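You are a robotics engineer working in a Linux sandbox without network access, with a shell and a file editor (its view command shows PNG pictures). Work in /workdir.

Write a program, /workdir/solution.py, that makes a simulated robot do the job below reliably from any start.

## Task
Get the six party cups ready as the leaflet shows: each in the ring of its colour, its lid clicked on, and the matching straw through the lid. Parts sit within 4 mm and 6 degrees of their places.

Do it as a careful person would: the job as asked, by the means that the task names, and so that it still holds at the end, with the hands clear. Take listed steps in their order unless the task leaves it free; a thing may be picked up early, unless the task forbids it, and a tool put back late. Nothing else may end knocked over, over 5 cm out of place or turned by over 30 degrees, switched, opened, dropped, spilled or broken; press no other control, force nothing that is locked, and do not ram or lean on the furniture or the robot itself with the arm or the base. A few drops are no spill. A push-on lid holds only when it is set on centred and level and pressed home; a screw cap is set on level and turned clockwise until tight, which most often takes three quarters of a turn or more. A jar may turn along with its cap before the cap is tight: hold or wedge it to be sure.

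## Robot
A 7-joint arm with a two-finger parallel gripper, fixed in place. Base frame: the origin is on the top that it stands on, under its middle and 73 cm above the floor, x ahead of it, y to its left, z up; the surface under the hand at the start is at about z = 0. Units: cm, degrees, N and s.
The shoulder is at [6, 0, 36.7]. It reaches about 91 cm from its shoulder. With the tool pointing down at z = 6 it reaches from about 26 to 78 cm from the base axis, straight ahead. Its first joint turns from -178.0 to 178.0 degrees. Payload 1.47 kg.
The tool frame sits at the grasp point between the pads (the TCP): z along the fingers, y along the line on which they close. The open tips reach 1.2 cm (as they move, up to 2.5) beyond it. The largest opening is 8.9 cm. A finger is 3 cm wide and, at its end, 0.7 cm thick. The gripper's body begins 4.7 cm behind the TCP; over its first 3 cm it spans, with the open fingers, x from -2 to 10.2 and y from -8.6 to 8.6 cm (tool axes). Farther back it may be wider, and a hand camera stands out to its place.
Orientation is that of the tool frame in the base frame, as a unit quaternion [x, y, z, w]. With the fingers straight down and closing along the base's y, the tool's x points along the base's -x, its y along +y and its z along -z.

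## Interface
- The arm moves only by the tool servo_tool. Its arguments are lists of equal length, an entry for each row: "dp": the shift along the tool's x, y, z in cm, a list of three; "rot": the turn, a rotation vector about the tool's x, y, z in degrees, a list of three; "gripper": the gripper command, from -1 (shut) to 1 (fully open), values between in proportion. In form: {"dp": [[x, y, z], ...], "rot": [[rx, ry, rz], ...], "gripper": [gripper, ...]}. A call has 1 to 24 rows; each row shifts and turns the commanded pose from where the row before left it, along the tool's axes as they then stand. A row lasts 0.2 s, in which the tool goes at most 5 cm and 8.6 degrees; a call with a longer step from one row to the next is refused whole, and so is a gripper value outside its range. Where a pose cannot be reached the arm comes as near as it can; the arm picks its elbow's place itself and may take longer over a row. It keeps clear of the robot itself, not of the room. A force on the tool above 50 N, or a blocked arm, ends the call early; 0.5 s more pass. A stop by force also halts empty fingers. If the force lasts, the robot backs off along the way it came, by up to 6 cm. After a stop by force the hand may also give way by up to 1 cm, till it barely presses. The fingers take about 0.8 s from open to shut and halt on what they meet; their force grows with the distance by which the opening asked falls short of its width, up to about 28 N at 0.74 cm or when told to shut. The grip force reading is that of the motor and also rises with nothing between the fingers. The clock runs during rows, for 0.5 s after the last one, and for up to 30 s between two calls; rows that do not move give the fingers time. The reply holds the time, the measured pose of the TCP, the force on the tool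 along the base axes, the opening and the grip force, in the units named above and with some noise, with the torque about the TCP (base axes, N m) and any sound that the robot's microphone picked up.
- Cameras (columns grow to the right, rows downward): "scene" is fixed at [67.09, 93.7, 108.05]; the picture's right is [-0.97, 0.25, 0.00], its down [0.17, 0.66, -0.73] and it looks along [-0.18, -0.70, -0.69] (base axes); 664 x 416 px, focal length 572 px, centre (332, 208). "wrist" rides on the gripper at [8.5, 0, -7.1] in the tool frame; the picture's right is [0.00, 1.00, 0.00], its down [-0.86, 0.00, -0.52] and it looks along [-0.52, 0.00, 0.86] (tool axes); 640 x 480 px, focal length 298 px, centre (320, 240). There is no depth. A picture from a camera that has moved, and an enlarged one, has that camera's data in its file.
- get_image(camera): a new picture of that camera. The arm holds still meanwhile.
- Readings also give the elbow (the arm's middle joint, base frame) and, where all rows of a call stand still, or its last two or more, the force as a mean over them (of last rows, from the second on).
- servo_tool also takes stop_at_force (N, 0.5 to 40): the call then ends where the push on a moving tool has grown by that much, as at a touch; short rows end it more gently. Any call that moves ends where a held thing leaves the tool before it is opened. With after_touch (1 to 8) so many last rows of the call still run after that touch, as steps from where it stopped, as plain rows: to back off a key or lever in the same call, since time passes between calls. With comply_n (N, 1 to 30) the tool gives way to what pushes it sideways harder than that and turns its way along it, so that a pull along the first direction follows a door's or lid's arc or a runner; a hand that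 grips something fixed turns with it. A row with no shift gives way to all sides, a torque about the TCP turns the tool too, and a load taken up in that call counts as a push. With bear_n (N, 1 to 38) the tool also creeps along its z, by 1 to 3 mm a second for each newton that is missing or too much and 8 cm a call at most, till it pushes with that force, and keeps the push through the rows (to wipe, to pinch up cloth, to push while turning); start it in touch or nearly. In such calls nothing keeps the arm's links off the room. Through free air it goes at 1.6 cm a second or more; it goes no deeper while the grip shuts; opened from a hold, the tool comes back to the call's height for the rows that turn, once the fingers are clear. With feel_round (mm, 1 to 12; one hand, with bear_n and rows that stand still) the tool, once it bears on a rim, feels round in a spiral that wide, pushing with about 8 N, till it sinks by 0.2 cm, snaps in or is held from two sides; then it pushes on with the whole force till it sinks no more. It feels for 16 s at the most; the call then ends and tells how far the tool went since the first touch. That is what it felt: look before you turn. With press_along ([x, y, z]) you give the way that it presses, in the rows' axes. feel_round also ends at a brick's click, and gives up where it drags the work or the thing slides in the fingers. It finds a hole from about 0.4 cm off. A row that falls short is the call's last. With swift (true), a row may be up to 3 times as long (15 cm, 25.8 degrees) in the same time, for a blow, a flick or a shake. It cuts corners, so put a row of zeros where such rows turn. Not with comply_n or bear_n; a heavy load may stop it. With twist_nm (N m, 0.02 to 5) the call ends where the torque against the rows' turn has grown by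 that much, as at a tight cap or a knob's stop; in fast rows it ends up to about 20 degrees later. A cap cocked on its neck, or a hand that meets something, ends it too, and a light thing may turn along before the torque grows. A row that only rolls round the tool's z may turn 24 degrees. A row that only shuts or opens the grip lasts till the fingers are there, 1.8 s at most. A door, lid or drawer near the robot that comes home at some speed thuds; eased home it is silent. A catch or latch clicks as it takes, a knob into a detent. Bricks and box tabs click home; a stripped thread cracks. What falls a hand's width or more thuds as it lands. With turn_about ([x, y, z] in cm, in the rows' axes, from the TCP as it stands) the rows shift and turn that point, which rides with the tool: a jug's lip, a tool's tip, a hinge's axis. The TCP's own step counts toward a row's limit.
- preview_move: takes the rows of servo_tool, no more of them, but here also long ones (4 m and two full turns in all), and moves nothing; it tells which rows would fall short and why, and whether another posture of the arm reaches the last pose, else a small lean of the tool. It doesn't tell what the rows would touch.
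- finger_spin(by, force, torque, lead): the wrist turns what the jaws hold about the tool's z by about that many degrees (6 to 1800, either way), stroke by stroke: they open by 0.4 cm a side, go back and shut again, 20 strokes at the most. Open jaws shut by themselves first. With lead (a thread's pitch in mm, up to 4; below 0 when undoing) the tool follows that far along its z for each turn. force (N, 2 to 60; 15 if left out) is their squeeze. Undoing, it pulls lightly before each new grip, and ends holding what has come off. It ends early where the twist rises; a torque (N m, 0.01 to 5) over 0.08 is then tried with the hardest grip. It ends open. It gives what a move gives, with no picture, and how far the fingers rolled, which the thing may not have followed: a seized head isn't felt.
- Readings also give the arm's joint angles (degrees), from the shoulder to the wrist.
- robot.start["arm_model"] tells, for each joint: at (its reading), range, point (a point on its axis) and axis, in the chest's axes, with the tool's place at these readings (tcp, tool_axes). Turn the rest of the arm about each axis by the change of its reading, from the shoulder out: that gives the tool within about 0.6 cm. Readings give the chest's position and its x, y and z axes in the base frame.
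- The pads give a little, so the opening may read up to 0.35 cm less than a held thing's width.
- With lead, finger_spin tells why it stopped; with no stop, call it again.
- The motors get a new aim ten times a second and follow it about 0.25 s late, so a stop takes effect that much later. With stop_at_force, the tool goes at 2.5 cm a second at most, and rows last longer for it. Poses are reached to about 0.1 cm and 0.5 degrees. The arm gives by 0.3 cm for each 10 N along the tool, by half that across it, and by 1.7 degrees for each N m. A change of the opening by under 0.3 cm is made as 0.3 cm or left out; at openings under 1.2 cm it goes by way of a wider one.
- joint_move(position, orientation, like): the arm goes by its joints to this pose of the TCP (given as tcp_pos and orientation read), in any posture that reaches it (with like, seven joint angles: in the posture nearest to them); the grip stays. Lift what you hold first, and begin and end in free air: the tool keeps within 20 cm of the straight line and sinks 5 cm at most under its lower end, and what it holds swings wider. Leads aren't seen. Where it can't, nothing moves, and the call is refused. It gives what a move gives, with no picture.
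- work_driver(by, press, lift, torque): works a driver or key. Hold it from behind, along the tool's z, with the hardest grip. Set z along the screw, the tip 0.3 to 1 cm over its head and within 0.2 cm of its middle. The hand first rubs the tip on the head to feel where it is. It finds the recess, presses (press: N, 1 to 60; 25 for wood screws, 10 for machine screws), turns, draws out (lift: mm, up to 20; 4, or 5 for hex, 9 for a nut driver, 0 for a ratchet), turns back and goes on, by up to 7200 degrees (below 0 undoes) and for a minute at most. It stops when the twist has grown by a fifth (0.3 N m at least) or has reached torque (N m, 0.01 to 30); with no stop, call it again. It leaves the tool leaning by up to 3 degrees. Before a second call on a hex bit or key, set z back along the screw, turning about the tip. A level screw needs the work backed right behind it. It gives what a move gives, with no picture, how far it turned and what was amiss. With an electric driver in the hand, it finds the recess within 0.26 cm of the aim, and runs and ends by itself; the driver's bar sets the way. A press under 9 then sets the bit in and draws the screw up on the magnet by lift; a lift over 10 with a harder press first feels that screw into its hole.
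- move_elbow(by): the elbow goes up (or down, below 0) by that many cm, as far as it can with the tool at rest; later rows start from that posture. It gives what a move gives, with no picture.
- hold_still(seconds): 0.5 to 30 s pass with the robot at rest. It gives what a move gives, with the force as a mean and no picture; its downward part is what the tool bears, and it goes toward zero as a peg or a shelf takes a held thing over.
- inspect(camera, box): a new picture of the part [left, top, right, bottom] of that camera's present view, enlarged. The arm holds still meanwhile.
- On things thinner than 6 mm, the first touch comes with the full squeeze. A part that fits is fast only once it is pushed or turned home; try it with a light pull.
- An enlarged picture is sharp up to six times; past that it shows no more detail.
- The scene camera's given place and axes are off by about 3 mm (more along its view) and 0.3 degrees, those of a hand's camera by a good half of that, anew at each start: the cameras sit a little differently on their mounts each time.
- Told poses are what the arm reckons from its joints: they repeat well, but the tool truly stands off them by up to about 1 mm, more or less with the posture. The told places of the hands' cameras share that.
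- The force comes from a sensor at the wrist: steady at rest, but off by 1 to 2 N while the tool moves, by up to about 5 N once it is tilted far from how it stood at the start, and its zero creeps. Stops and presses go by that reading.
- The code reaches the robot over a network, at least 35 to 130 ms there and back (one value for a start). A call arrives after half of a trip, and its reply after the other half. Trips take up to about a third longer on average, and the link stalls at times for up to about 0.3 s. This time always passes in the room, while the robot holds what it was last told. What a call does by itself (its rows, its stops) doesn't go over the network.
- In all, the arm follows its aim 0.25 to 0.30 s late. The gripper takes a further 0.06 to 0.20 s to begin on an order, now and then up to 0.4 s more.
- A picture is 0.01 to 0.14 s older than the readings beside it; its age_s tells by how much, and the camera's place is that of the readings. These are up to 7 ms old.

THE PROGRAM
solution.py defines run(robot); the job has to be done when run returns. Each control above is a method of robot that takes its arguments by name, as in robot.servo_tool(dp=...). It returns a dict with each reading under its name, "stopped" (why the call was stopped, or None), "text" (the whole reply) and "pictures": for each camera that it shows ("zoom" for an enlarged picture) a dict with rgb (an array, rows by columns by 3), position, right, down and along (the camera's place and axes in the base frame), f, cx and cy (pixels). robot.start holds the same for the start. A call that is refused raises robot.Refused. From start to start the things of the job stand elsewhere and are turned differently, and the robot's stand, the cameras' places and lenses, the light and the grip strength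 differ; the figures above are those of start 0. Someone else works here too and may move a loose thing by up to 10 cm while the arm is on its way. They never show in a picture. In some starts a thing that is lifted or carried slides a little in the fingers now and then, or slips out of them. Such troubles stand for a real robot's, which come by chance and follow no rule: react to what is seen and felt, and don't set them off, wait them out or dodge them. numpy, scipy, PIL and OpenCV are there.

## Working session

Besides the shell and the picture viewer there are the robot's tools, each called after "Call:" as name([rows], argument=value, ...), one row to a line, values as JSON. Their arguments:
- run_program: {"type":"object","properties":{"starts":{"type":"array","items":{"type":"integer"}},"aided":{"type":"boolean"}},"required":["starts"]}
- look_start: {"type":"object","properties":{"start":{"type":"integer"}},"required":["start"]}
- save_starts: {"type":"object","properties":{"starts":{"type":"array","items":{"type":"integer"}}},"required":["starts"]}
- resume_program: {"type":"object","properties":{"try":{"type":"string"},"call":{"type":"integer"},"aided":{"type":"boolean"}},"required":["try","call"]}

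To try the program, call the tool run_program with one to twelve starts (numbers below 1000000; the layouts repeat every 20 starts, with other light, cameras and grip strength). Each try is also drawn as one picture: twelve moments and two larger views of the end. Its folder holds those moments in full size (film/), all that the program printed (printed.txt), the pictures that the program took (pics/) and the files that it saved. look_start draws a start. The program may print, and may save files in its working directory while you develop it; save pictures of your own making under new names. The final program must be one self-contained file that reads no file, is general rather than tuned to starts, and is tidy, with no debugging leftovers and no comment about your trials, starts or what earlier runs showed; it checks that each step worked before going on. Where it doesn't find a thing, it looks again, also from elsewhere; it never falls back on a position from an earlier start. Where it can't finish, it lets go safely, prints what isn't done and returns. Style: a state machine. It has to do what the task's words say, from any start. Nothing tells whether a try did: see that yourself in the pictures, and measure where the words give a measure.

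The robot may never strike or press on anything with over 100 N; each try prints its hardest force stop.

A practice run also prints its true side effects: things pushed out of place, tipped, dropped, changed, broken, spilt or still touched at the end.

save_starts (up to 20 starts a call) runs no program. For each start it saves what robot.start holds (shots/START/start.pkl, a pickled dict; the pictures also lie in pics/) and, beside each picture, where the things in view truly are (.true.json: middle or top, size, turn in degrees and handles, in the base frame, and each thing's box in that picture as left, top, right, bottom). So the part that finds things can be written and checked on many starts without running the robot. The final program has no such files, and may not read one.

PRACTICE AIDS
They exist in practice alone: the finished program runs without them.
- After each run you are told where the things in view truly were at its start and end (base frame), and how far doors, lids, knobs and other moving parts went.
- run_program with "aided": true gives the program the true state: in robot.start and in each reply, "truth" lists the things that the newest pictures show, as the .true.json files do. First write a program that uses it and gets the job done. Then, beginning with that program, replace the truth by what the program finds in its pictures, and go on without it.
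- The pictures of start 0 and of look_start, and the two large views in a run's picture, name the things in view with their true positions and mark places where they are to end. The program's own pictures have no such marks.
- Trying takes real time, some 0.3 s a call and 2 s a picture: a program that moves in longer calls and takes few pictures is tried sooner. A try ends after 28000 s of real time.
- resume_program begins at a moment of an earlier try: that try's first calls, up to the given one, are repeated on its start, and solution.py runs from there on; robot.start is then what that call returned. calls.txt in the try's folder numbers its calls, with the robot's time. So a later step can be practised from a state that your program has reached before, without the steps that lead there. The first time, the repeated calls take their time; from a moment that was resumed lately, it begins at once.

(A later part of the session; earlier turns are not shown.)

Call:
run_program(starts=[0], aided=true)

```text
start 0: the program ran to its end; ended at 13 s after 17 calls; force stops 0; side effects: none; picture: runs/002_start0/film.png
truly, at the start (base frame, cm): cup carrier middle [37.7, -2.4, 2.9], turned 148.0 degrees; party cup middle [50.6, 10.5, 4.9], turned -115.0 degrees; party straw middle [26.4, -34.2, 8.1], turned -138.0 degrees; party cup middle [52.1, 30.2, 4.6], turned 2.0 degrees; party straw middle [16.5, -43.0, 8.1], turned -138.0 degrees; party cup middle [73.8, 10.2, 4.9], turned 5.0 degrees; party straw middle [33.0, -28.4, 8.1], turned -138.0 degrees; party cup middle [42.8, 21.3, 4.6], turned -49.0 degrees; party straw middle [19.8, -40.1, 8.1], turned -138.0 degrees; party cup middle [73.0, 24.9, 4.6], turned 8.0 degrees; party straw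 middle [29.7, -31.3, 8.1], turned -138.0 degrees; party cup middle [67.5, 1.9, 4.9], turned 37.0 degrees; party straw middle [23.1, -37.2, 8.1], turned -138.0 degrees; cup lid middle [17.1, -13.0, 1.7], turned -138.0 degrees; cup lid middle [10.1, -19.3, 1.7], turned -138.0 degrees; cup lid middle [3.1, -25.5, 1.7], turned -138.0 degrees
truly, at the end (base frame, cm): cup carrier middle [37.7, -2.4, 2.9], turned 148.0 degrees; party cup middle [50.6, 10.5, 4.9], turned -115.0 degrees; party straw middle [26.4, -34.2, 8.1], turned -138.0 degrees; party cup middle [52.1, 30.2, 4.6], turned 2.0 degrees; party straw middle [16.5, -43.0, 8.1], turned -138.0 degrees; party cup middle [73.8, 10.2, 4.9], turned 5.0 degrees; party straw middle [33.0, -28.4, 8.1], turned -138.0 degrees; party cup middle [42.8, 21.3, 4.6], turned -49.0 degrees; party straw middle [19.8, -40.1, 8.1], turned -138.0 degrees; party cup middle [73.0, 24.9, 4.6], turned 8.0 degrees; party straw middle [29.7, -31.3, 8.1], turned -138.0 degrees; party cup middle [67.5, 1.9, 4.9], turned 37.0 degrees; party straw middle [23.1, -37.2, 8.1], turned -138.0 degrees; cup lid middle [17.1, -13.0, 1.7], turned -138.0 degrees; cup lid middle [10.1, -19.3, 1.7], turned -138.0 degrees; cup lid middle [3.1, -25.5, 1.7], turned -138.0 degrees
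'chest axes', 'truth', 'pictures']
{'stopped': None, 'text': 'would fall short: row 1 (row 1: joint 7 at its end (1 is at the shoulder); short by 28.9 cm and 0.0 degrees; no clear posture reaches the last pose from here)', 'would fall short': 'row 1 (row 1: joint 7 at its end (1 is at the shoulder); short by 28.9 cm and 0.0 degrees; no clear posture reaches the last pose from here)', 'truth': [{'name': 'cup carrier', 'centre': [37.7, -2.4, 2.9], 'size': [27.0, 17.6, 5.8], 'yaw': 148.0, 'tilt': 0, 'foot_top_z': [0.0, 5.8]}, {'name': 'party cup', 'centre': [50.6, 10.5, 4.9], 'size': [5.8, 5.8, 8.5], 'yaw': -115.0, 'tilt': 0, 'foot_top_z': [0.6, 9.1]}, {'name': 'party straw', 'centre': [26.4, -34.2, 8.1], 'size': [0.8, 0.8, 15.0], 'yaw': -138.0, 'tilt': 0, 'foot_top_z': [0.6, 15.6]}, {'name': 'party cup', 'centre': [52.1, 30.2, 4.6], 'size': [5.8, 5.8, 8.5], 'yaw': 2.0, 'tilt': 12, 'foot_top_z': [-0.4, 9.6]}, {'name': 'party straw', 'centre': [16.5, -43.0, 8.1], 'size': [0.8, 0.8, 15.0], 'yaw': -138.0, 'tilt': 0, 'foot_top_z': [0.6, 15.6]}, {'name': 'party cup', 'centre': [73.8, 10.2, 4.9], 'size': [5.8, 5.8, 8.5], 'yaw': 5.0, 'tilt': 0, 'foot_top_z': [0.6, 9.1]}, {'name': 'party straw', 'centre': [33.0, -28.4, 8.1], 'size': [0.8, 0.8, 15.0], 'yaw': -138.0, 'tilt': 0, 'foot_top_z': [0.6, 15.6]}, {'name': 'party cup', 'centre': [42.8, 21.3, 4.6], 'size': [5.8, 5.8, 8.5], 'yaw': -49.0, 'tilt': 10, 'foot_top_z': [-0.2, 9.3]}, {'name': 'party straw', 'centre': [19.8, -40.1, 8.1], 'size': [0.8, 0.8, 15.0], 'yaw': -138.0, 'tilt': 0, 'foot_top_z': [0.6, 15.6]}, {'name': 'party cup', 'centre': [73.0, 24.9, 4.6], 'size': [5.8, 5.8, 8.5], 'yaw': 8.0, 'tilt': 11, 'foot_top_z': [-0.3, 9.5]}, {'name': 'party straw', 'centre': [29.7, -31.3, 8.1], 'size': [0.8, 0.8, 15.0], 'yaw': -138.0,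 'tilt': 0, 'foot_top_z': [0.6, 15.6]}, {'name': 'party cup', 'centre': [67.5, 1.9, 4.9], 'size': [5.8, 5.8, 8.5], 'yaw': 37.0, 'tilt': 0, 'foot_top_z': [0.6, 9.1]}, {'name': 'party straw', 'centre': [23.1, -37.2, 8.1], 'size': [0.8, 0.8, 15.0], 'yaw': -138.0, 'tilt': 0, 'foot_top_z': [0.6, 15.6]}, {'name': 'cup lid', 'centre': [17.1, -13.0, 1.7], 'size': [6.3, 6.3, 2.2], 'yaw': -138.0, 'tilt': 0, 'foot_top_z': [0.6, 2.9]}, {'name': 'cup lid', 'centre': [10.1, -19.3, 1.7], 'size': [6.3, 6.3, 2.2], 'yaw': -138.0, 'tilt': 0, 'foot_top_z': [0.6, 2.9]}, {'name': 'cup lid', 'centre': [3.1, -25.5, 1.7], 'size': [6.3, 6.3, 2.2], 'yaw': -138.0, 'tilt': 0, 'foot_top_z': [0.6, 2.9]}], 'pictures': {}}
```

```bash
cd /workdir && ls -R runs/002_start0 | head -70; cat runs/002_start0/calls.txt; cut -c1-400 runs/002_start0/printed.txt | head -60
```

```text
runs/002_start0:
calls.txt
film
film.png
pics
printed.txt
solution.py

runs/002_start0/film:
00_0s.png
01_0s.png
02_6s.png
03_6s.png
04_6s.png
05_6s.png
06_11s.png
07_11s.png
08_11s.png
09_11s.png
10_13s.png
11_13s.png

runs/002_start0/pics:
000_scene.json
000_scene.png
000_wrist.json
000_wrist.png
001_zoom.json
001_zoom.png
002_zoom.json
002_zoom.png
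003_zoom.json
003_zoom.png
004_zoom.json
004_zoom.png
007_wrist.json
007_wrist.png
008_zoom.json
008_zoom.png
011_wrist.json
011_wrist.png
013_wrist.json
013_wrist.png
017_wrist.json
017_wrist.png
018_zoom.json
018_zoom.png
1 0.1 s inspect
2 0.1 s inspect
3 0.2 s inspect
4 0.2 s inspect
5 2.2 s servo_tool
6 4.1 s servo_tool
7 4.2 s get_image
8 4.2 s inspect
9 6.0 s servo_tool
10 6.1 s get_image
11 8.3 s servo_tool
12 8.3 s get_image
13 11.4 s servo_tool
14 13.0 s servo_tool
15 13.1 s get_image
16 13.1 s inspect
17 13.2 s preview_move
2.25 times; it has an f, cx and cy of its own
clock: 2.2
tcp_pos: [30.02, -24.96, 35.07]
orientation: [0.343, 0.939, 0.0, -0.003]
wrist_force: [0.1, -0.4, 0.0]
torque: [0.07, 0.02, -0.01]
finger_gap: 8.88
gripper_force: 0.0
joint angles: [-66.3, -26.1, 17.6, 136.7, 8.0, 68.7, 166.6]
elbow: [4.11, 8.3, 65.19]
joints allow a turn about the tool's z of: [10.0, -360.0]
chest position: [0.01, -0.0, 36.68]
chest axes: [[1.0, 0.0, 0.0], [0.0, 1.0, 0.0], [0.0, 0.0, 1.0]] [] ['stopped', 'text', 'clock', 'tcp_pos', 'orientation', 'wrist_force', 'torque', 'finger_gap', 'gripper_force', 'joint angles', 'elbow', "joints allow a turn about the tool's z of", 'chest position', 'chest axes', 'truth', 'pictures']
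clock: 4.1
tcp_pos: [42.0, -8.02, 29.94]
orientation: [0.379, 0.916, -0.05, 0.122]
wrist_force: [-0.2, -0.1, 0.0]
torque: [0.02, -0.04, -0.01]
finger_gap: 8.88
gripper_force: 0.2
joint angles: [-78.1, -59.4, 60.9, 147.2, 51.6, 63.3, 175.2]
elbow: [5.61, 24.4, 53.8]
joints allow a turn about the tool's z of: [10.0, -360.0]
chest position: [0.01, -0.0, 36.68]
chest axes: [[1.0, 0.0, 0.0], [0.0, 1.0, 0.0], [0.0, 0.0, 1.0]] [] ['stopped', 'text', 'clock', 'tcp_pos', 'orientation', 'wrist_force', 'torque', 'finger_gap', 'gripper_force', 'joint angles', 'elbow', "joints allow a turn about the tool's z of", 'chest position', 'chest axes', 'truth', 'pictures']
taken
clock: 6.0
tcp_pos: [40.01, -1.89, 20.1]
orientation: [-0.003, 1.0, 0.001, 0.0]
wrist_force: [0.1, 0.1, 0.0]
torque: [-0.01, 0.02, -0.01]
finger_gap: 8.88
gripper_force: 0.0
joint angles: [-76.5, -40.8, 74.0, 149.5, 49.5, 56.0, 139.1]
elbow: [6.69, 18.71, 59.79]
joints allow a turn about the tool's z of: [40.0, -350.0]
chest position: [0.01, -0.0, 36.68]
chest axes: [[1.0, 0.0, 0.0], [0.0, 1.0, 0.0], [0.0, 0.0, 1.0]] [] ['stopped', 'text', 'clock', 'tcp_pos', 'orientation', 'wrist_force', 'torque', 'finger_gap', 'gripper_force', 'joint angles', 'elbow', "joints allow a turn about the tool's z of", 'chest position', 'chest axes', 'truth', 'pictures']
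clock: 8.3
tcp_pos: [60.13, 17.92, 24.94]
orientation: [-0.172, 0.985, -0.001, -0.001]
wrist_force: [0.5, -0.2, -0.5]
torque: [0.02, 0.08, -0.01]
finger_gap: 8.88
gripper_force: 0.1
joint angles: [-109.1, -46.8, 109.7, 96.2, 46.2, 71.5, 150.3]
elbow: [18.1, 19.7, 55.49]
joints allow a turn about the tool's z of: [30.0, -350.0]
chest position: [0.01, -0.0, 36.68]
chest axes: [[1.0, 0.0, 0.0], [0.0, 1.0, 0.0], [0.0, 0.0, 1.0]] [] ['stopped', 'text', 'clock', 'tcp_pos', 'orientation', 'wrist_force', 'torque', 'finger_gap', 'gripper_force', 'joint angles', 'elbow', "joints allow a turn about the tool's z of", 'chest position', 'chest axes', 'truth', 'pictures']
clock: 11.4
tcp_pos: [29.89, -15.11, 29.88]
orientation: [0.342, 0.94, 0.002, 0.003]
wrist_force: [0.0, -0.4, 0.2]
torque: [0.06, 0.0, 0.0]
finger_gap: 8.88
gripper_force: 0.1
joint angles: [-83.7, -51.8, 43.4, 151.8, 34.5, 74.0, 155.9]
elbow: [7.31, 20.92, 57.8]
joints allow a turn about the tool's z of: [60.0, -360.0]
```

View /workdir/runs/002_start0/pics/008_zoom.png

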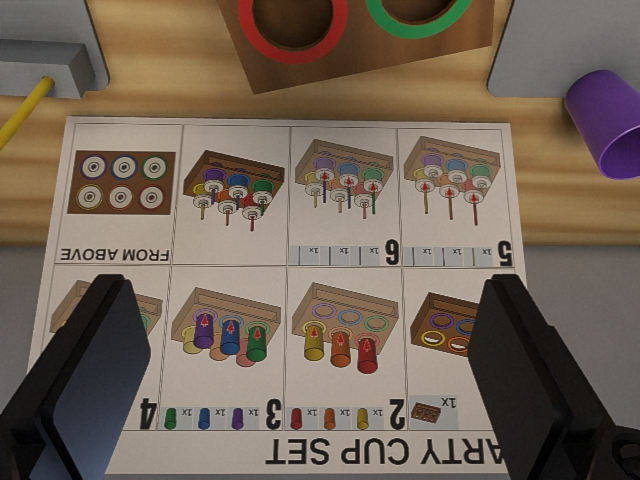

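View /workdir/runs/002_start0/pics/001_zoom.png

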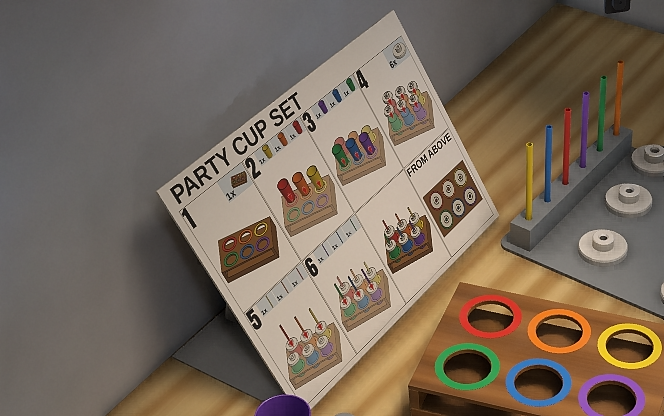

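View /workdir/runs/002_start0/pics/002_zoom.png

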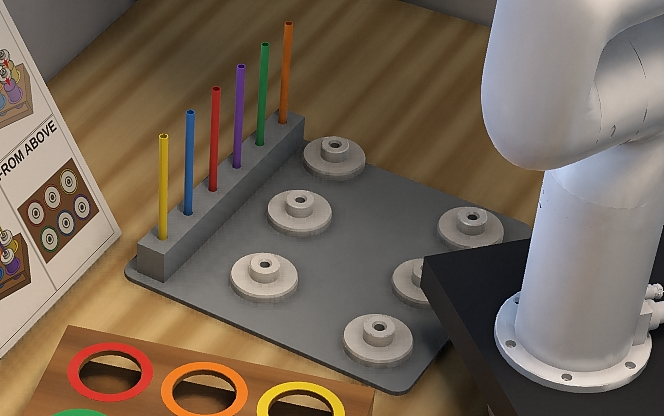

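View /workdir/runs/002_start0/pics/011_wrist.png

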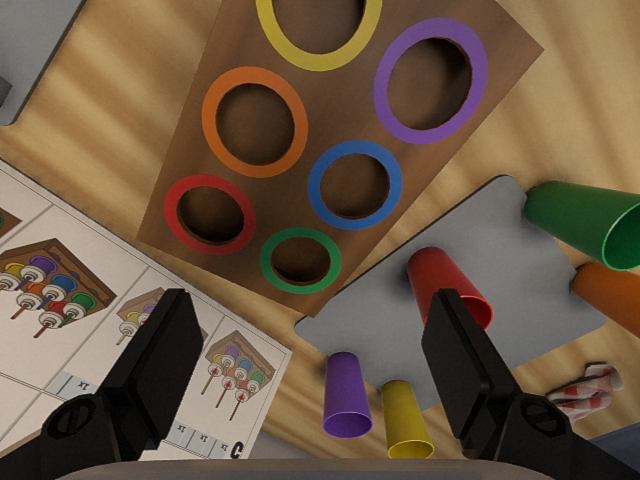

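View /workdir/runs/002_start0/pics/013_wrist.png

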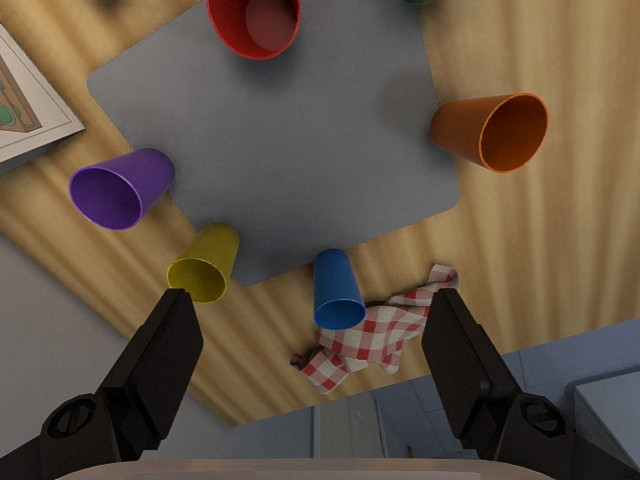

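View /workdir/runs/002_start0/pics/017_wrist.png

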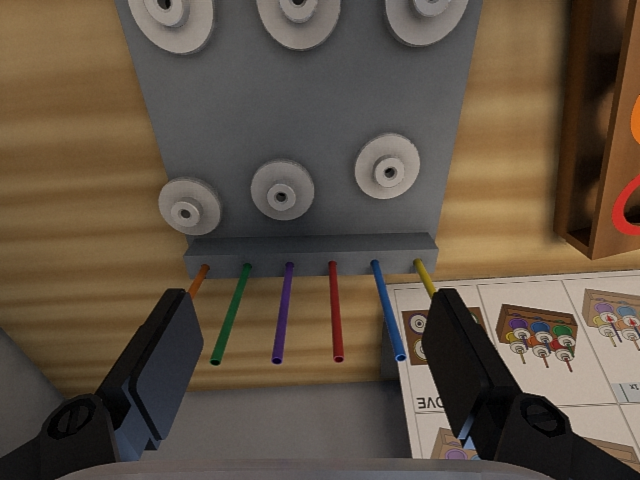

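```bash
cd /workdir && mkdir -p dev && cat > dev/common.py <<'EOF'
import json, pickle, numpy as np
from PIL import Image
def start(s): return pickle.load(open(f'/workdir/shots/{s}/start.pkl','rb'))
def loadpic(path):
    d=json.load(open(path.replace('.png','.json')))
    for k in ('position','right','down','along'): d[k]=np.array(d[k],float)
    d['rgb']=np.array(Image.open(path).convert('RGB')); return d
def ray(p,u,v):
    d=p['along']+p['right']*(u-p['cx'])/p['f']+p['down']*(v-p['cy'])/p['f']; return d/np.linalg.norm(d)
def onz(p,u,v,z):
    d=ray(p,u,v); return p['position']+d*(z-p['position'][2])/d[2]
def proj(p,X):
    q=np.asarray(X,float)-p['position']; z=q@p['along']
    return np.stack([p['cx']+p['f']*(q@p['right'])/z,p['cy']+p['f']*(q@p['down'])/z],-1)
def tri(obs):
    A=np.zeros((3,3));b=np.zeros(3)
    for p,u,v in obs:
        d=ray(p,u,v);M=np.eye(3)-np.outer(d,d);A+=M;b+=M@p['position']
    return np.linalg.solve(A,b)
def truth(s):
    T={}
    for c in ('scene','wrist'):
        for t in json.load(open(f'/workdir/shots/{s}/pics/000_{c}.true.json'))['things']:
            T[(t['name'],tuple(t['centre']))]=t
    return list(T.values())
EOF
cd dev && python3 -c "
from common import *
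np.set_printoptions(precision=1,suppress=True)
P={s:start(s)['pictures']['scene'] for s in range(20)}
print('plate')
for s,pts in {0:[(425,172),(515,157),(588,248),(480,268)],8:[(468,167),(573,166),(640,262),(505,262)],16:[(453,203),(569,203),(646,325),(492,327)],13:[(1069-664,256),(1185-664,350)],2:[(44,685-416),(132,630-416)],19:[(1098-664,597-416),(1194-664,596-416),(1246-664,708-416),(1126-664,709-416)]}.items():
    print(s,[onz(P[s],u,v,10) for u,v in pts])
print('pole', onz(P[0],567,238,10), onz(P[16],617,303,10),onz(P[13],1187-664,327,10))
w=loadpic('../runs/002_start0/pics/008_zoom.png'); z=loadpic('../runs/002_start0/pics/001_zoom.png')
print('leaflet', tri([(w,68,117),(z,499,216)]), tri([(w,511,123),(z,294,410)]))
w=loadpic('../runs/002_start0/pics/007_wrist.png')
print(w['position'])
print(onz(P[0],355,75,0),onz(P[0],185,215,0),onz(P[0],0,395,0),onz(P[0],572,137,0))
for zz in (20,22,24,26): print(zz,onz(z,156,191,zz),onz(z,394,11,zz))
m=start(0)['arm_model']
"
cat ../runs/002_start0/pics/008_zoom.json; echo;  cat ../runs/002_start0/pics/007_wrist.json; echo; cat ../runs/002_start0/pics/018_zoom.json
```

```text
plate
0 [array([ 13.4, -14.3,  10. ]), array([-13. , -14.1,  10. ]), array([-13.2,  21.1,  10. ]), array([13.7, 20.5, 10. ])]
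8 [array([ 13.7, -12.7,  10. ]), array([-15.1, -13. ,  10. ]), array([-14.2,  21.4,  10. ]), array([14.3, 21.3, 10. ])]
16 [array([ 14.1, -12.9,  10. ]), array([-14.1, -12.8,  10. ]), array([-13.6,  21.4,  10. ]), array([14.6, 21.6, 10. ])]
13 [array([13.3, 21.6, 10. ]), array([-12.9,  20.5,  10. ])]
2 [array([-12.3, -14.1,  10. ]), array([  4.5, -15.3,  10. ])]
19 [array([ 15. , -12.4,  10. ]), array([-12.1, -11.8,  10. ]), array([-12.4,  22.2,  10. ]), array([15.1, 21.5, 10. ])]
pole [-10.2  17.   10. ] [-10.8  16.5  10. ] [-10.8  16.7  10. ]
leaflet [ 35.4 -34.9   0.2] [65.9 -5.7  0.9]
[34.9 -0.9 34.6]
[ 12.5 -83.7   0. ] [ 77.8 -24.5   0. ] [118.1  19.8   0. ] [-43.5 -29.9   0. ]
20 [ 76.9 -25.1  20. ] [ 44.2 -56.5  20. ]
22 [ 76.7 -22.4  22. ] [ 44.7 -53.1  22. ]
24 [ 76.5 -19.7  24. ] [ 45.3 -49.7  24. ]
26 [ 76.3 -17.   26. ] [ 45.8 -46.3  26. ]
{"position": [34.89, -0.94, 34.58], "right": [0.7037, 0.7105, 0.0051], "down": [0.4878, -0.4883, 0.7237], "along": [0.5166, -0.5068, -0.6902], "f": 433.4, "cx": 320.0, "cy": 203.6, "age_s": 0.028}
{"position": [34.89, -0.94, 34.57], "right": [0.7039, 0.7103, 0.0048], "down": [0.4878, -0.4883, 0.7237], "along": [0.5163, -0.5071, -0.6901], "f": 298.0, "cx": 320.0, "cy": 240.0, "age_s": 0.035}
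{"position": [13.54, -21.48, 29.12], "right": [0.7662, 0.6426, 0.0027], "down": [0.5493, -0.6571, 0.5162], "along": [0.3335, -0.394, -0.8565], "f": 794.6, "cx": 320.0, "cy": 373.3, "age_s": 0.035}
```

View /workdir/runs/002_start0/pics/018_zoom.png

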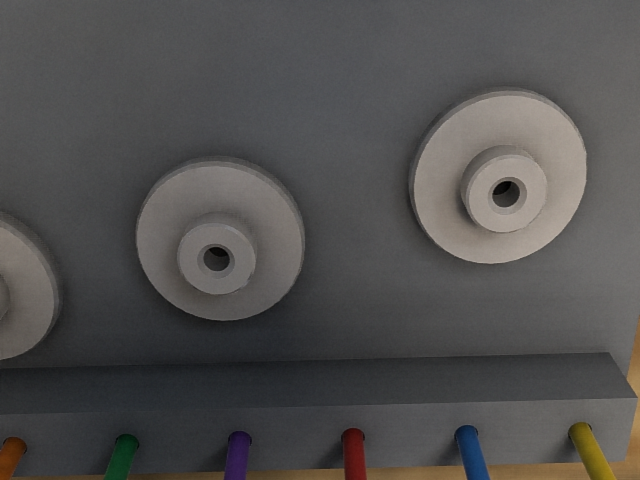

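View /workdir/runs/002_start0/film.png

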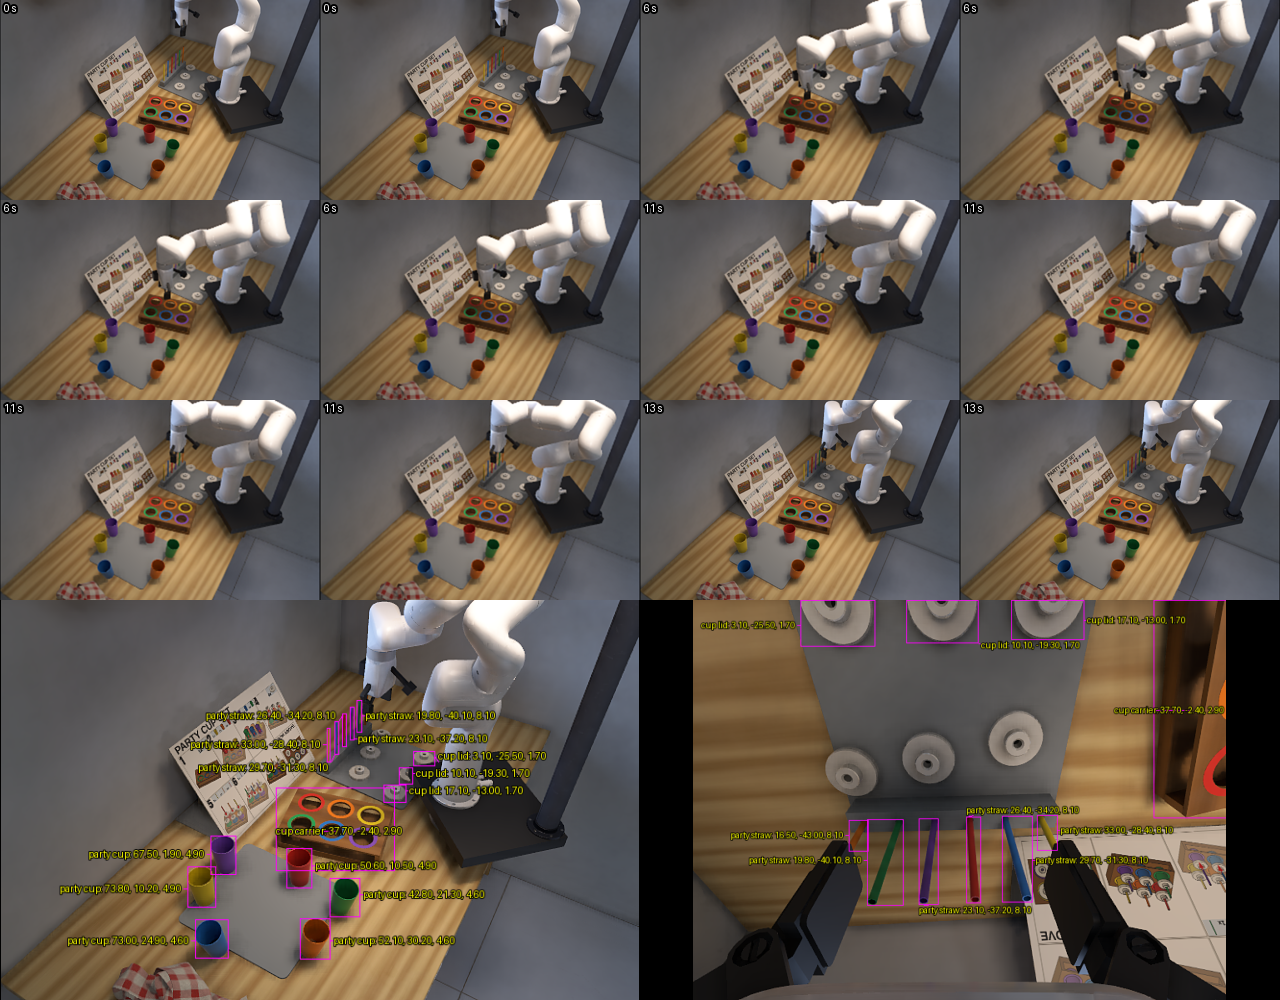

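```bash
cd /workdir/dev && python3 -c "
from common import *
np.set_printoptions(precision=1,suppress=True)
P={s:start(s)['pictures']['scene'] for s in range(20)}
print(tri([(P[0],425,172),(P[8],468,167),(P[16],453,203),(P[19],1098-664,597-416),(P[2],132,630-416)][:4]))
print(tri([(P[0],480,268),(P[8],505,262),(P[16],492,327),(P[19],1126-664,709-416),(P[13],1069-664,256)]))
print(tri([(P[0],588,248),(P[8],640,262),(P[16],646,325),(P[19],1246-664,708-416),(P[13],1185-664,350)]))
print(tri([(P[0],515,157),(P[8],573,166),(P[16],569,203),(P[19],1194-664,596-416),(P[2],44,685-416)]))
for s in (0,8,16,13,2): print(proj(P[s],[[6,0,10],[6,0,12],[6,0,8]]).ravel())
from PIL import Image
W=Image.new('RGB',(1280,960))
for i,s in enumerate((2,13,19,14)):
    c=proj(P[s],[6,-2,8]); 
    W.paste(Image.fromarray(P[s]['rgb']).crop((int(c[0])-120,int(c[1])-90,int(c[0])+120,int(c[1])+90)).resize((640,480),Image.LANCZOS),((i%2)*640,(i//2)*480))
W.save('../view/a.png')
"
```

```text
[ 14.8 -11.3  11.6]
[14.  20.8  9.1]
[-12.8  21.8  10.8]
[-13.3 -13.    9.9]
[473.2 202.4 474.5 196.5 471.8 208.1]
[511.4 196.9 513.8 190.7 509.2 203. ]
[502.6 241.2 505.1 234.7 500.2 247.5]
[501.4 217.2 504.3 211.8 498.6 222.5]
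[ 92.9 168.2  89.1 161.2  96.6 174.9]
```

View /workdir/view/a.png

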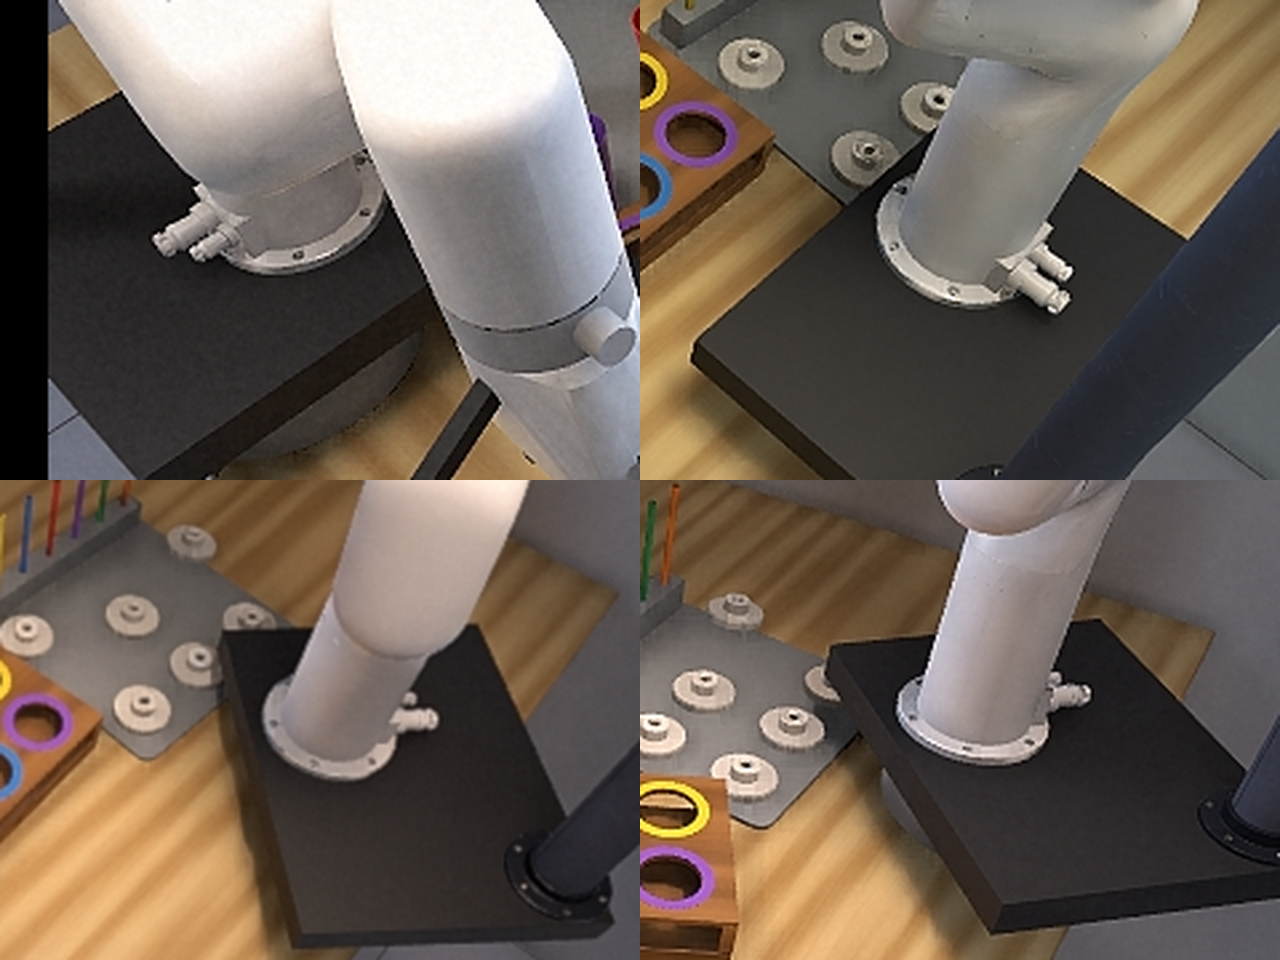

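```bash
cd /workdir/dev && cat > kin.py <<'EOF'
import numpy as np
from scipy.spatial.transform import Rotation as Rot
def rotvec(v):
    v=np.asarray(v,float); t=np.linalg.norm(v)
    if t<1e-12: return np.eye(3)
    k=v/t; K=np.array([[0,-k[2],k[1]],[k[2],0,-k[0]],[-k[1],k[0],0]])
    return np.eye(3)+np.sin(t)*K+(1-np.cos(t))*K@K
def rot(axis,deg): return rotvec(np.asarray(axis,float)*np.radians(deg))
def frame(cam_az, lean=0, lean_az=None):
    """tool down, camera side towards azimuth cam_az; fingers lean toward lean_az"""
    R=rot([0,0,1],cam_az)@np.diag([1.,-1,-1])
    a=np.radians(cam_az if lean_az is None else lean_az)
    return rot([np.sin(a),-np.cos(a),0],lean)@R
class Arm:
    def __init__(s,start):
        m=start['arm_model']; c=np.array(start['chest position'])
        s.q0=np.array(m['at']); s.lim=np.array(m['range']); s.pt=np.array(m['point'])+c
        s.ax=np.array(m['axis']); s.ax/=np.linalg.norm(s.ax,axis=1)[:,None]
        s.tcp=np.array(m['tcp'])+c; s.R=np.array(m['tool_axes']).T
    def fk(s,q):
        R=np.eye(3); t=np.zeros(3); P=[];A=[]
        for i in range(7):
            P.append(R@s.pt[i]+t); A.append(R@s.ax[i])
            Q=rot(s.ax[i],q[i]-s.q0[i]); t=t+R@(s.pt[i]-Q@s.pt[i]); R=R@Q
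        return R@s.tcp+t,R@s.R,np.array(P),np.array(A)
    def ik(s,p,R,q,it=60,margin=3):
        q=np.array(q,float)
        for k in range(it):
            x,Q,P,A=s.fk(q)
            e=np.r_[p-x,20*Rot.from_matrix(R@Q.T).as_rotvec()]
            if np.linalg.norm(e)<0.02 and k>8: break
            J=np.vstack([np.cross(A,x-P).T,20*A.T])
            Ji=J.T@np.linalg.inv(J@J.T+0.5*np.eye(6))
            n=np.zeros(7); n[2]=-0.5*np.radians(q[2])
            dq=np.degrees(Ji@e+(np.eye(7)-np.linalg.pinv(J)@J)@n*(k<it-15))
            q=np.clip(q+dq*min(1,20/max(abs(dq).max(),1e-9)),s.lim[:,0]+margin,s.lim[:,1]-margin)
        return q,np.linalg.norm(e)
EOF
python3 -c "
from common import *
from kin import *
np.set_printoptions(precision=1,suppress=True,linewidth=200)
a=Arm(start(0))
for s in (1,4,10): d=start(s); print(a.fk(d['joint angles'])[0],d['tcp_pos'],d['joint angles'])
for p,leans in (([86,22,8.5],(0,10,20,30,40,50)),([86,22,20],(20,30,40,50)),([78,0,8.5],(0,10,20)),([43,-70,14],(0,10,20)),([43,-70,24],(0,10,20,30)),([21,-67,3],(0,10)),([16,-12,3],(0,-10,-20,-30)),([14,-15,3],(0,-10,-20,-30)),([16,-12,18],(0,-10,-20,-30)),([16,26,9],(0,)),([21,6,9],(0,-10,-20)),([21,6,22],(0,-10,-20))):
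    az=np.degrees(np.arctan2(p[1],p[0]-6))
    for l in leans:
        q,e=a.ik(np.array(p,float),frame(az,l),[az,20,0,90,0,70,0])
        print(p,l,q,round(e,2), 'wrist',a.fk(q)[2][5])
"
```

```text
[ 20.2 -42.2  26.9] [20.19, -42.18, 26.95] [-72.6, -0.6, 1.2, 127.6, 0.1, 53.1, 108.6]
[44.8  5.8 34.6] [44.77, 5.84, 34.65] [87.0, -43.0, -62.3, 127.2, -38.0, 79.1, -138.9]
[45.4 -8.9 35.3] [45.37, -8.94, 35.31] [-99.8, -50.8, 65.0, 123.2, 44.5, 85.7, 129.6]
[86, 22, 8.5] 0 [15.4 87.1  0.  15.2 -0.  74.8  0. ] 9.71 wrist [68.3 17.1 33.2]
[86, 22, 8.5] 10 [15.4 86.9  0.  18.3 -0.  62.8  0. ] 6.24 wrist [68.3 17.1 31.5]
[86, 22, 8.5] 20 [15.4 85.2 -0.  25.3  0.  48.5  0. ] 3.19 wrist [68.1 17.1 29.2]
[86, 22, 8.5] 30 [15.4 89.3 -0.  22.9  0.  37.8  0. ] 0.02 wrist [67.7 17.  26.1]
[86, 22, 8.5] 40 [15.4 77.4  0.  51.5  0.  11.2 -0. ] 0.0 wrist [65.1 16.2 22.5]
[86, 22, 8.5] 50 [15.4 77.8  0.  58.   0.  -5.8 -0. ] 0.0 wrist [63.1 15.7 18.5]
[86, 22, 20] 20 [15.4 81.1  0.  14.8 -0.  63.5  0. ] 2.68 wrist [68.3 17.1 40.3]
[86, 22, 20] 30 [15.4 69.   0.  41.4 -0.  39.6  0. ] 0.0 wrist [67.8 17.  37.6]
[86, 22, 20] 40 [15.4 61.6  0.  61.1  0.  17.3 -0. ] 0.0 wrist [65.1 16.2 34. ]
[86, 22, 20] 50 [15.4 60.7  0.  69.9  0.  -0.6 -0. ] 0.0 wrist [63.1 15.7 30. ]
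[78, 0, 8.5] 0 [-0.  76.   0.  35.7 -0.  68.3  0. ] 0.0 wrist [70.4 -0.  33.2]
[78, 0, 8.5] 10 [-0.  61.5  0.  65.7 -0.  42.8  0. ] 0.0 wrist [66.2 -0.  31.5]
[78, 0, 8.5] 20 [-0.  56.1  0.  80.5  0.  23.4 -0. ] 0.0 wrist [62.4 -0.  29.1]
[43, -70, 14] 0 [-62.1  83.2   0.   14.1  -0.   80.8  -0. ] 6.22 wrist [ 36.2 -57.2  38.3]
[43, -70, 14] 10 [-62.1  82.5   0.   17.7  -0.   69.   -0. ] 2.67 wrist [ 36.3 -57.3  36.8]
[43, -70, 14] 20 [-62.1  69.4   0.   45.6   0.   45.   -0. ] 0.0 wrist [ 35.7 -56.2  34.6]
[43, -70, 24] 0 [-62.2  77.4   0.   10.   -0.   90.1  -0. ] 6.85 wrist [ 35.7 -56.2  47.2]
[43, -70, 24] 10 [-62.1  78.    0.   10.4  -0.   80.5  -0. ] 3.06 wrist [ 35.8 -56.4  46.3]
[43, -70, 24] 20 [-62.1  62.9   0.   41.    0.   56.   -0. ] 0.0 wrist [ 35.7 -56.2  44.6]
[43, -70, 24] 30 [-62.1  52.    0.   65.7   0.   32.4  -0. ] 0.0 wrist [ 34.2 -53.3  41.6]
[21, -67, 3] 0 [-77.4  68.7   0.   59.   -0.   52.4  -0. ] 0.0 wrist [ 19.3 -59.6  27.7]
[21, -67, 3] 10 [-77.4  61.1   0.   76.8   0.   32.   -0. ] 0.0 wrist [ 18.4 -55.5  26. ]
[16, -12, 3] 0 [-50.2  19.8  -0.  178.   -0.  -24.   -0. ] 6.78 wrist [13.5 -9.  27.5]
[16, -12, 3] -10 [-50.2  14.5  -0.  178.    0.   -2.7  -0. ] 0.28 wrist [14.1 -9.7 28.6]
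[16, -12, 3] -20 [-50.2  14.9  -0.  170.8  -0.   14.3  -0. ] 0.0 wrist [ 16.8 -13.   28.8]
[16, -12, 3] -30 [-50.2  19.2  -0.  162.4  -0.   28.4   0. ] 0.0 wrist [ 19.7 -16.4  28.2]
[14, -15, 3] 0 [-62.   19.6  -0.  178.   -0.  -21.6  -0. ] 4.34 wrist [ 11.6 -10.4  27.5]
[14, -15, 3] -10 [-61.9  14.6  -0.  176.   -0.   -0.6  -0. ] 0.0 wrist [ 12.5 -12.2  28.6]
[14, -15, 3] -20 [-61.9  15.6  -0.  168.4  -0.   16.1  -0. ] 0.0 wrist [ 14.6 -16.2  28.8]
[14, -15, 3] -30 [-61.9  20.   -0.  159.9  -0.   30.1  -0. ] 0.0 wrist [ 16.7 -20.1  28.2]
[16, -12, 18] 0 [-50.2 -77.8  -0.  178.   -0.   69.2  -0. ] 10.23 wrist [10.8 -5.8 49.6]
[16, -12, 18] -10 [-50.2 -49.3  -0.  178.   -0.   59.9  -0. ] 1.39 wrist [14.2 -9.8 44.4]
[16, -12, 18] -20 [-50.2 -33.5  -0.  171.4  -0.   62.1  -0. ] 0.0 wrist [ 16.8 -13.   43.8]
[16, -12, 18] -30 [-50.2 -20.5  -0.  163.7  -0.   66.8  -0. ] 0.0 wrist [ 19.7 -16.4  43.2]
[16, 26, 9] 0 [ 69.    1.7   0.  167.3  -0.   11.    0. ] 0.0 wrist [13.3 18.9 33.7]
[21, 6, 9] 0 [ 21.8 -78.6  -0.  178.   -0.1  57.3   0. ] 23.55 wrist [12.9  2.7 49.7]
[21, 6, 9] -10 [ 21.8 -14.7  -0.  178.   -0.   23.1   0. ] 4.07 wrist [19.9  5.5 35.8]
[21, 6, 9] -20 [ 21.8  -6.1  -0.  172.9  -0.   33.2   0. ] 0.0 wrist [22.2  6.5 34.8]
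[21, 6, 22] 0 [ 21.8 -72.9  -0.  178.   -0.   71.4   0. ] 3.36 wrist [14.   3.2 48.9]
[21, 6, 22] -10 [ 21.8 -53.7  -0.  174.1  -0.   69.7   0. ] 0.0 wrist [18.   4.8 47.6]
[21, 6, 22] -20 [ 21.8 -38.9  -0.  166.9  -0.   72.    0. ] 0.0 wrist [22.2  6.5 47.8]
```

```bash
cd /workdir && cat > dev/base_x.py <<'EOF'
def pose(r):
    return np.array(r['tcp_pos'],float), Rot.from_quat(r['orientation']).as_matrix()
def quat(R): return Rot.from_matrix(R).as_quat().tolist()
def brief(r):
    return ' | '.join(l for l in r['text'].split('\n') if not l.startswith(('chest','elbow','joints allow')))
class X:
    def __init__(s,robot):
        s.robot=robot; s.r=robot.start; s.g=1; s.p,s.R=pose(s.r)
        s.arm=Arm(robot.start) if 'arm_model' in robot.start else None
    def rows(s,p,R,step=4,turn=8,p0=None,R0=None):
        if p0 is None: p0,R0=s.p,s.R
        p=np.array(p,float)
        rv=Rot.from_matrix(R0.T@R).as_rotvec(degrees=True)
        n=int(max(np.ceil(np.linalg.norm(p-p0)/step),np.ceil(np.linalg.norm(rv)/turn),1))
        dp=[];ro=[];Rc=R0
        for i in range(n):
            dp.append((Rc.T@(p-p0)/n).tolist()); ro.append((rv/n).tolist()); Rc=Rc@Rot.from_rotvec(rv/n,degrees=True).as_matrix()
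        return dp,ro
    def go(s,p,R=None,step=4,hold=0,tag='',**kw):
        R=s.R if R is None else R
        dp,ro=s.rows(p,R,step); dp+=[[0,0,0]]*hold; ro+=[[0,0,0]]*hold
        for i in range(0,len(dp),24):
            s.r=s.robot.servo_tool(dp=dp[i:i+24],rot=ro[i:i+24],gripper=[s.g]*len(dp[i:i+24]),**kw)
            if s.r['stopped']: break
        s.p,s.R=pose(s.r)
        print('go',tag,np.round(p,2),'err',np.round(s.p-p,2),np.round(Rot.from_matrix(R@s.R.T).as_rotvec(degrees=True),2),brief(s.r))
        return s.r
    def grip(s,w,n=1):
        s.g=float(np.clip(w/8.9*2-1,-1,1))
        s.r=s.robot.servo_tool(dp=[[0,0,0]]*n,rot=[[0,0,0]]*n,gripper=[s.g]*n); s.p,s.R=pose(s.r)
        print('grip',w,brief(s.r)); return s.r
    def jgo(s,p,R):
        az=np.degrees(np.arctan2(p[1],p[0]-6))
        q,e=s.arm.ik(np.array(p,float),R,[az,20,0,90,0,70,0])
        try:
            s.r=s.robot.joint_move(position=list(map(float,p)),orientation=quat(R),like=q.tolist()); s.p,s.R=pose(s.r)
            print('jgo',p,np.round(q),brief(s.r))
        except s.robot.Refused as ex: print('jgo refused',p,ex)
    def preview(s,p,R):
        dp,ro=s.rows(p,R,step=3)
        r=s.robot.preview_move(dp=dp,rot=ro,gripper=[s.g]*len(dp)); return r['text']
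EOF
cat dev/kin.py dev/base_x.py > solution.py; cat >> solution.py <<'EOF'
def run(robot):
    x=X(robot)
    x.jgo([45,10,30],frame(20))
    x.go([50,20,25],frame(75))
    sc=robot.start['pictures']['scene']
    def zoom_hand():
        q=x.p+[0,0,9]-sc['position']; z=q@sc['along']; u=sc['cx']+sc['f']*(q@sc['right'])/z; v=sc['cy']+sc['f']*(q@sc['down'])/z
        robot.inspect(camera='scene',box=[int(u-110),int(v-70),int(u+110),int(v+70)])
    zoom_hand()
    x.go([50,20,25],frame(-15)); zoom_hand()
    x.grip(3); zoom_hand()
    for i in range(3): x.go(x.p)
    x.go([50,20,20]); x.go(x.p); x.go([50,20,20.1]); x.go([50.1,20,20.1]); x.go([50,20,15],hold=3); x.go(x.p)
    x.go([50,10,25],frame(0))
    x.jgo([25,-22,22],frame(-50,-10))
    robot.get_image(camera='wrist')
    x.go([30,-8,22],frame(-20,-10))
    robot.get_image(camera='wrist')
    x.grip(4.5)
    for p in ([17.1,-13,3.8],[14,-15,3.8],[16,-12,3.8],[10.1,-19.3,3.8]):
        az=np.degrees(np.arctan2(p[1],p[0]-6))
        for lean in (-10,-20,-30):
            R=frame(az,lean)
            x.jgo(np.array(p)-R[:,2]*20,R)
            print('PREVIEW',p,lean,x.preview(p,R))
EOF
```

```text
(no output)
```

Call:
run_program(starts=[0])

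```text
start 0: the program ran to its end; ended at 37 s after 46 calls; force stops 0; side effects: none; picture: runs/003_start0/film.png
truly, at the start (base frame, cm): cup carrier middle [37.7, -2.4, 2.9], turned 148.0 degrees; party cup middle [50.6, 10.5, 4.9], turned -115.0 degrees; party straw middle [26.4, -34.2, 8.1], turned -138.0 degrees; party cup middle [52.1, 30.2, 4.6], turned 2.0 degrees; party straw middle [16.5, -43.0, 8.1], turned -138.0 degrees; party cup middle [73.8, 10.2, 4.9], turned 5.0 degrees; party straw middle [33.0, -28.4, 8.1], turned -138.0 degrees; party cup middle [42.8, 21.3, 4.6], turned -49.0 degrees; party straw middle [19.8, -40.1, 8.1], turned -138.0 degrees; party cup middle [73.0, 24.9, 4.6], turned 8.0 degrees; party straw middle [29.7, -31.3, 8.1], turned -138.0 degrees; party cup middle [67.5, 1.9, 4.9], turned 37.0 degrees; party straw middle [23.1, -37.2, 8.1], turned -138.0 degrees; cup lid middle [17.1, -13.0, 1.7], turned -138.0 degrees; cup lid middle [10.1, -19.3, 1.7], turned -138.0 degrees; cup lid middle [3.1, -25.5, 1.7], turned -138.0 degrees
truly, at the end (base frame, cm): cup carrier middle [37.7, -2.4, 2.9], turned 148.0 degrees; party cup middle [50.6, 10.5, 4.9], turned -115.0 degrees; party straw middle [26.4, -34.2, 8.1], turned -138.0 degrees; party cup middle [52.1, 30.2, 4.6], turned 2.0 degrees; party straw middle [16.5, -43.0, 8.1], turned -138.0 degrees; party cup middle [73.8, 10.2, 4.9], turned 5.0 degrees; party straw middle [33.0, -28.4, 8.1], turned -138.0 degrees; party cup middle [42.8, 21.3, 4.6], turned -49.0 degrees; party straw middle [19.8, -40.1, 8.1], turned -138.0 degrees; party cup middle [73.0, 24.9, 4.6], turned 8.0 degrees; party straw middle [29.7, -31.3, 8.1], turned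 -138.0 degrees; party cup middle [67.5, 1.9, 4.9], turned 37.0 degrees; party straw middle [23.1, -37.2, 8.1], turned -138.0 degrees; cup lid middle [17.1, -13.0, 1.7], turned -138.0 degrees; cup lid middle [10.1, -19.3, 1.7], turned -138.0 degrees; cup lid middle [3.1, -25.5, 1.7], turned -138.0 degrees
132] | wrist_force: [-0.1, 0.1, -0.2] | torque: [0.01, 0.0, -0.01] | finger_gap: 4.52 | gripper_force: 0.1 | joint angles: [-59.5, -2.8, -2.3, 140.1, -0.2, 72.6, 0.2]
PREVIEW [14, -15, 3.8] -30 every row is in reach
jgo refused [ 18.22333709 -14.6680045   23.49615506] it found no way there; nothing moved
PREVIEW [16, -12, 3.8] -10 would fall short: row 8 (row 8: the arm would meet the robot's body; short by 0.7 cm and 1.0 degrees; no clear posture reaches the last pose from here; it does with the tool turned by [2.0, 15.0, 2.0] degrees about the base axes)
jgo [ 20.3791192  -17.25494304  22.59385242] [-50. -23.  -0. 156.  -0.  68.  -0.] clock: 31.9 | tcp_pos: [20.38, -17.19, 22.59] | orientation: [0.891, -0.418, -0.159, -0.073] | wrist_force: [0.0, 0.0, -0.2] | torque: [0.0, -0.01, -0.02] | finger_gap: 4.52 | gripper_force: 0.2 | joint angles: [-48.6, -23.4, -1.5, 155.6, -0.6, 67.8, 0.9]
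PREVIEW [16, -12, 3.8] -20 every row is in reach
jgo [ 22.401844   -19.6822128   21.12050808] [-50.  -5.  -0. 143.  -0.  72.  -0.] clock: 33.1 | tcp_pos: [22.44, -19.65, 21.1] | orientation: [0.874, -0.411, -0.234, -0.11] | wrist_force: [0.4, 0.2, 0.1] | torque: [-0.04, 0.06, 0.03] | finger_gap: 4.52 | gripper_force: 0.1 | joint angles: [-48.3, -5.2, -1.8, 142.8, 0.0, 72.4, 0.2]
PREVIEW [16, -12, 3.8] -30 every row is in reach
jgo [ 10.82167536 -22.69715477  23.49615506] [-78. -34.  -0. 161.  -0.  62.  -0.] clock: 34.7 | tcp_pos: [10.8, -22.67, 23.49] | orientation: [0.774, -0.627, -0.066, -0.054] | wrist_force: [0.1, -0.3, -0.2] | torque: [0.05, 0.02, -0.01] | finger_gap: 4.52 | gripper_force: 0.1 | joint angles: [-76.4, -33.8, -1.7, 161.6, -0.9, 62.0, 0.7]
PREVIEW [10.1, -19.3, 3.8] -10 every row is in reach
jgo [ 11.52142299 -25.99108871  22.59385242] [-78. -15.  -0. 148.  -0.  66.  -0.] clock: 35.9 | tcp_pos: [11.56, -26.01, 22.6] | orientation: [0.766, -0.619, -0.136, -0.108] | wrist_force: [0.0, -0.5, 0.0] | torque: [0.06, 0.01, -0.01] | finger_gap: 4.52 | gripper_force: 0.0 | joint angles: [-75.7, -14.5, -2.1, 148.1, -0.7, 66.4, 0.7]
PREVIEW [10.1, -19.3, 3.8] -20 every row is in reach
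jgo [ 12.1779814  -29.0817173   21.12050808] [-78.   2.  -0. 134.  -0.  74.  -0.] clock: 37.1 | tcp_pos: [12.21, -29.1, 21.11] | orientation: [0.752, -0.606, -0.201, -0.164] | wrist_force: [0.5, -0.4, 0.4] | torque: [0.02, 0.07, 0.02] | finger_gap: 4.52 | gripper_force: 0.1 | joint angles: [-75.3, 2.1, -2.7, 134.4, 0.1, 73.5, -0.4]
PREVIEW [10.1, -19.3, 3.8] -30 every row is in reach
```

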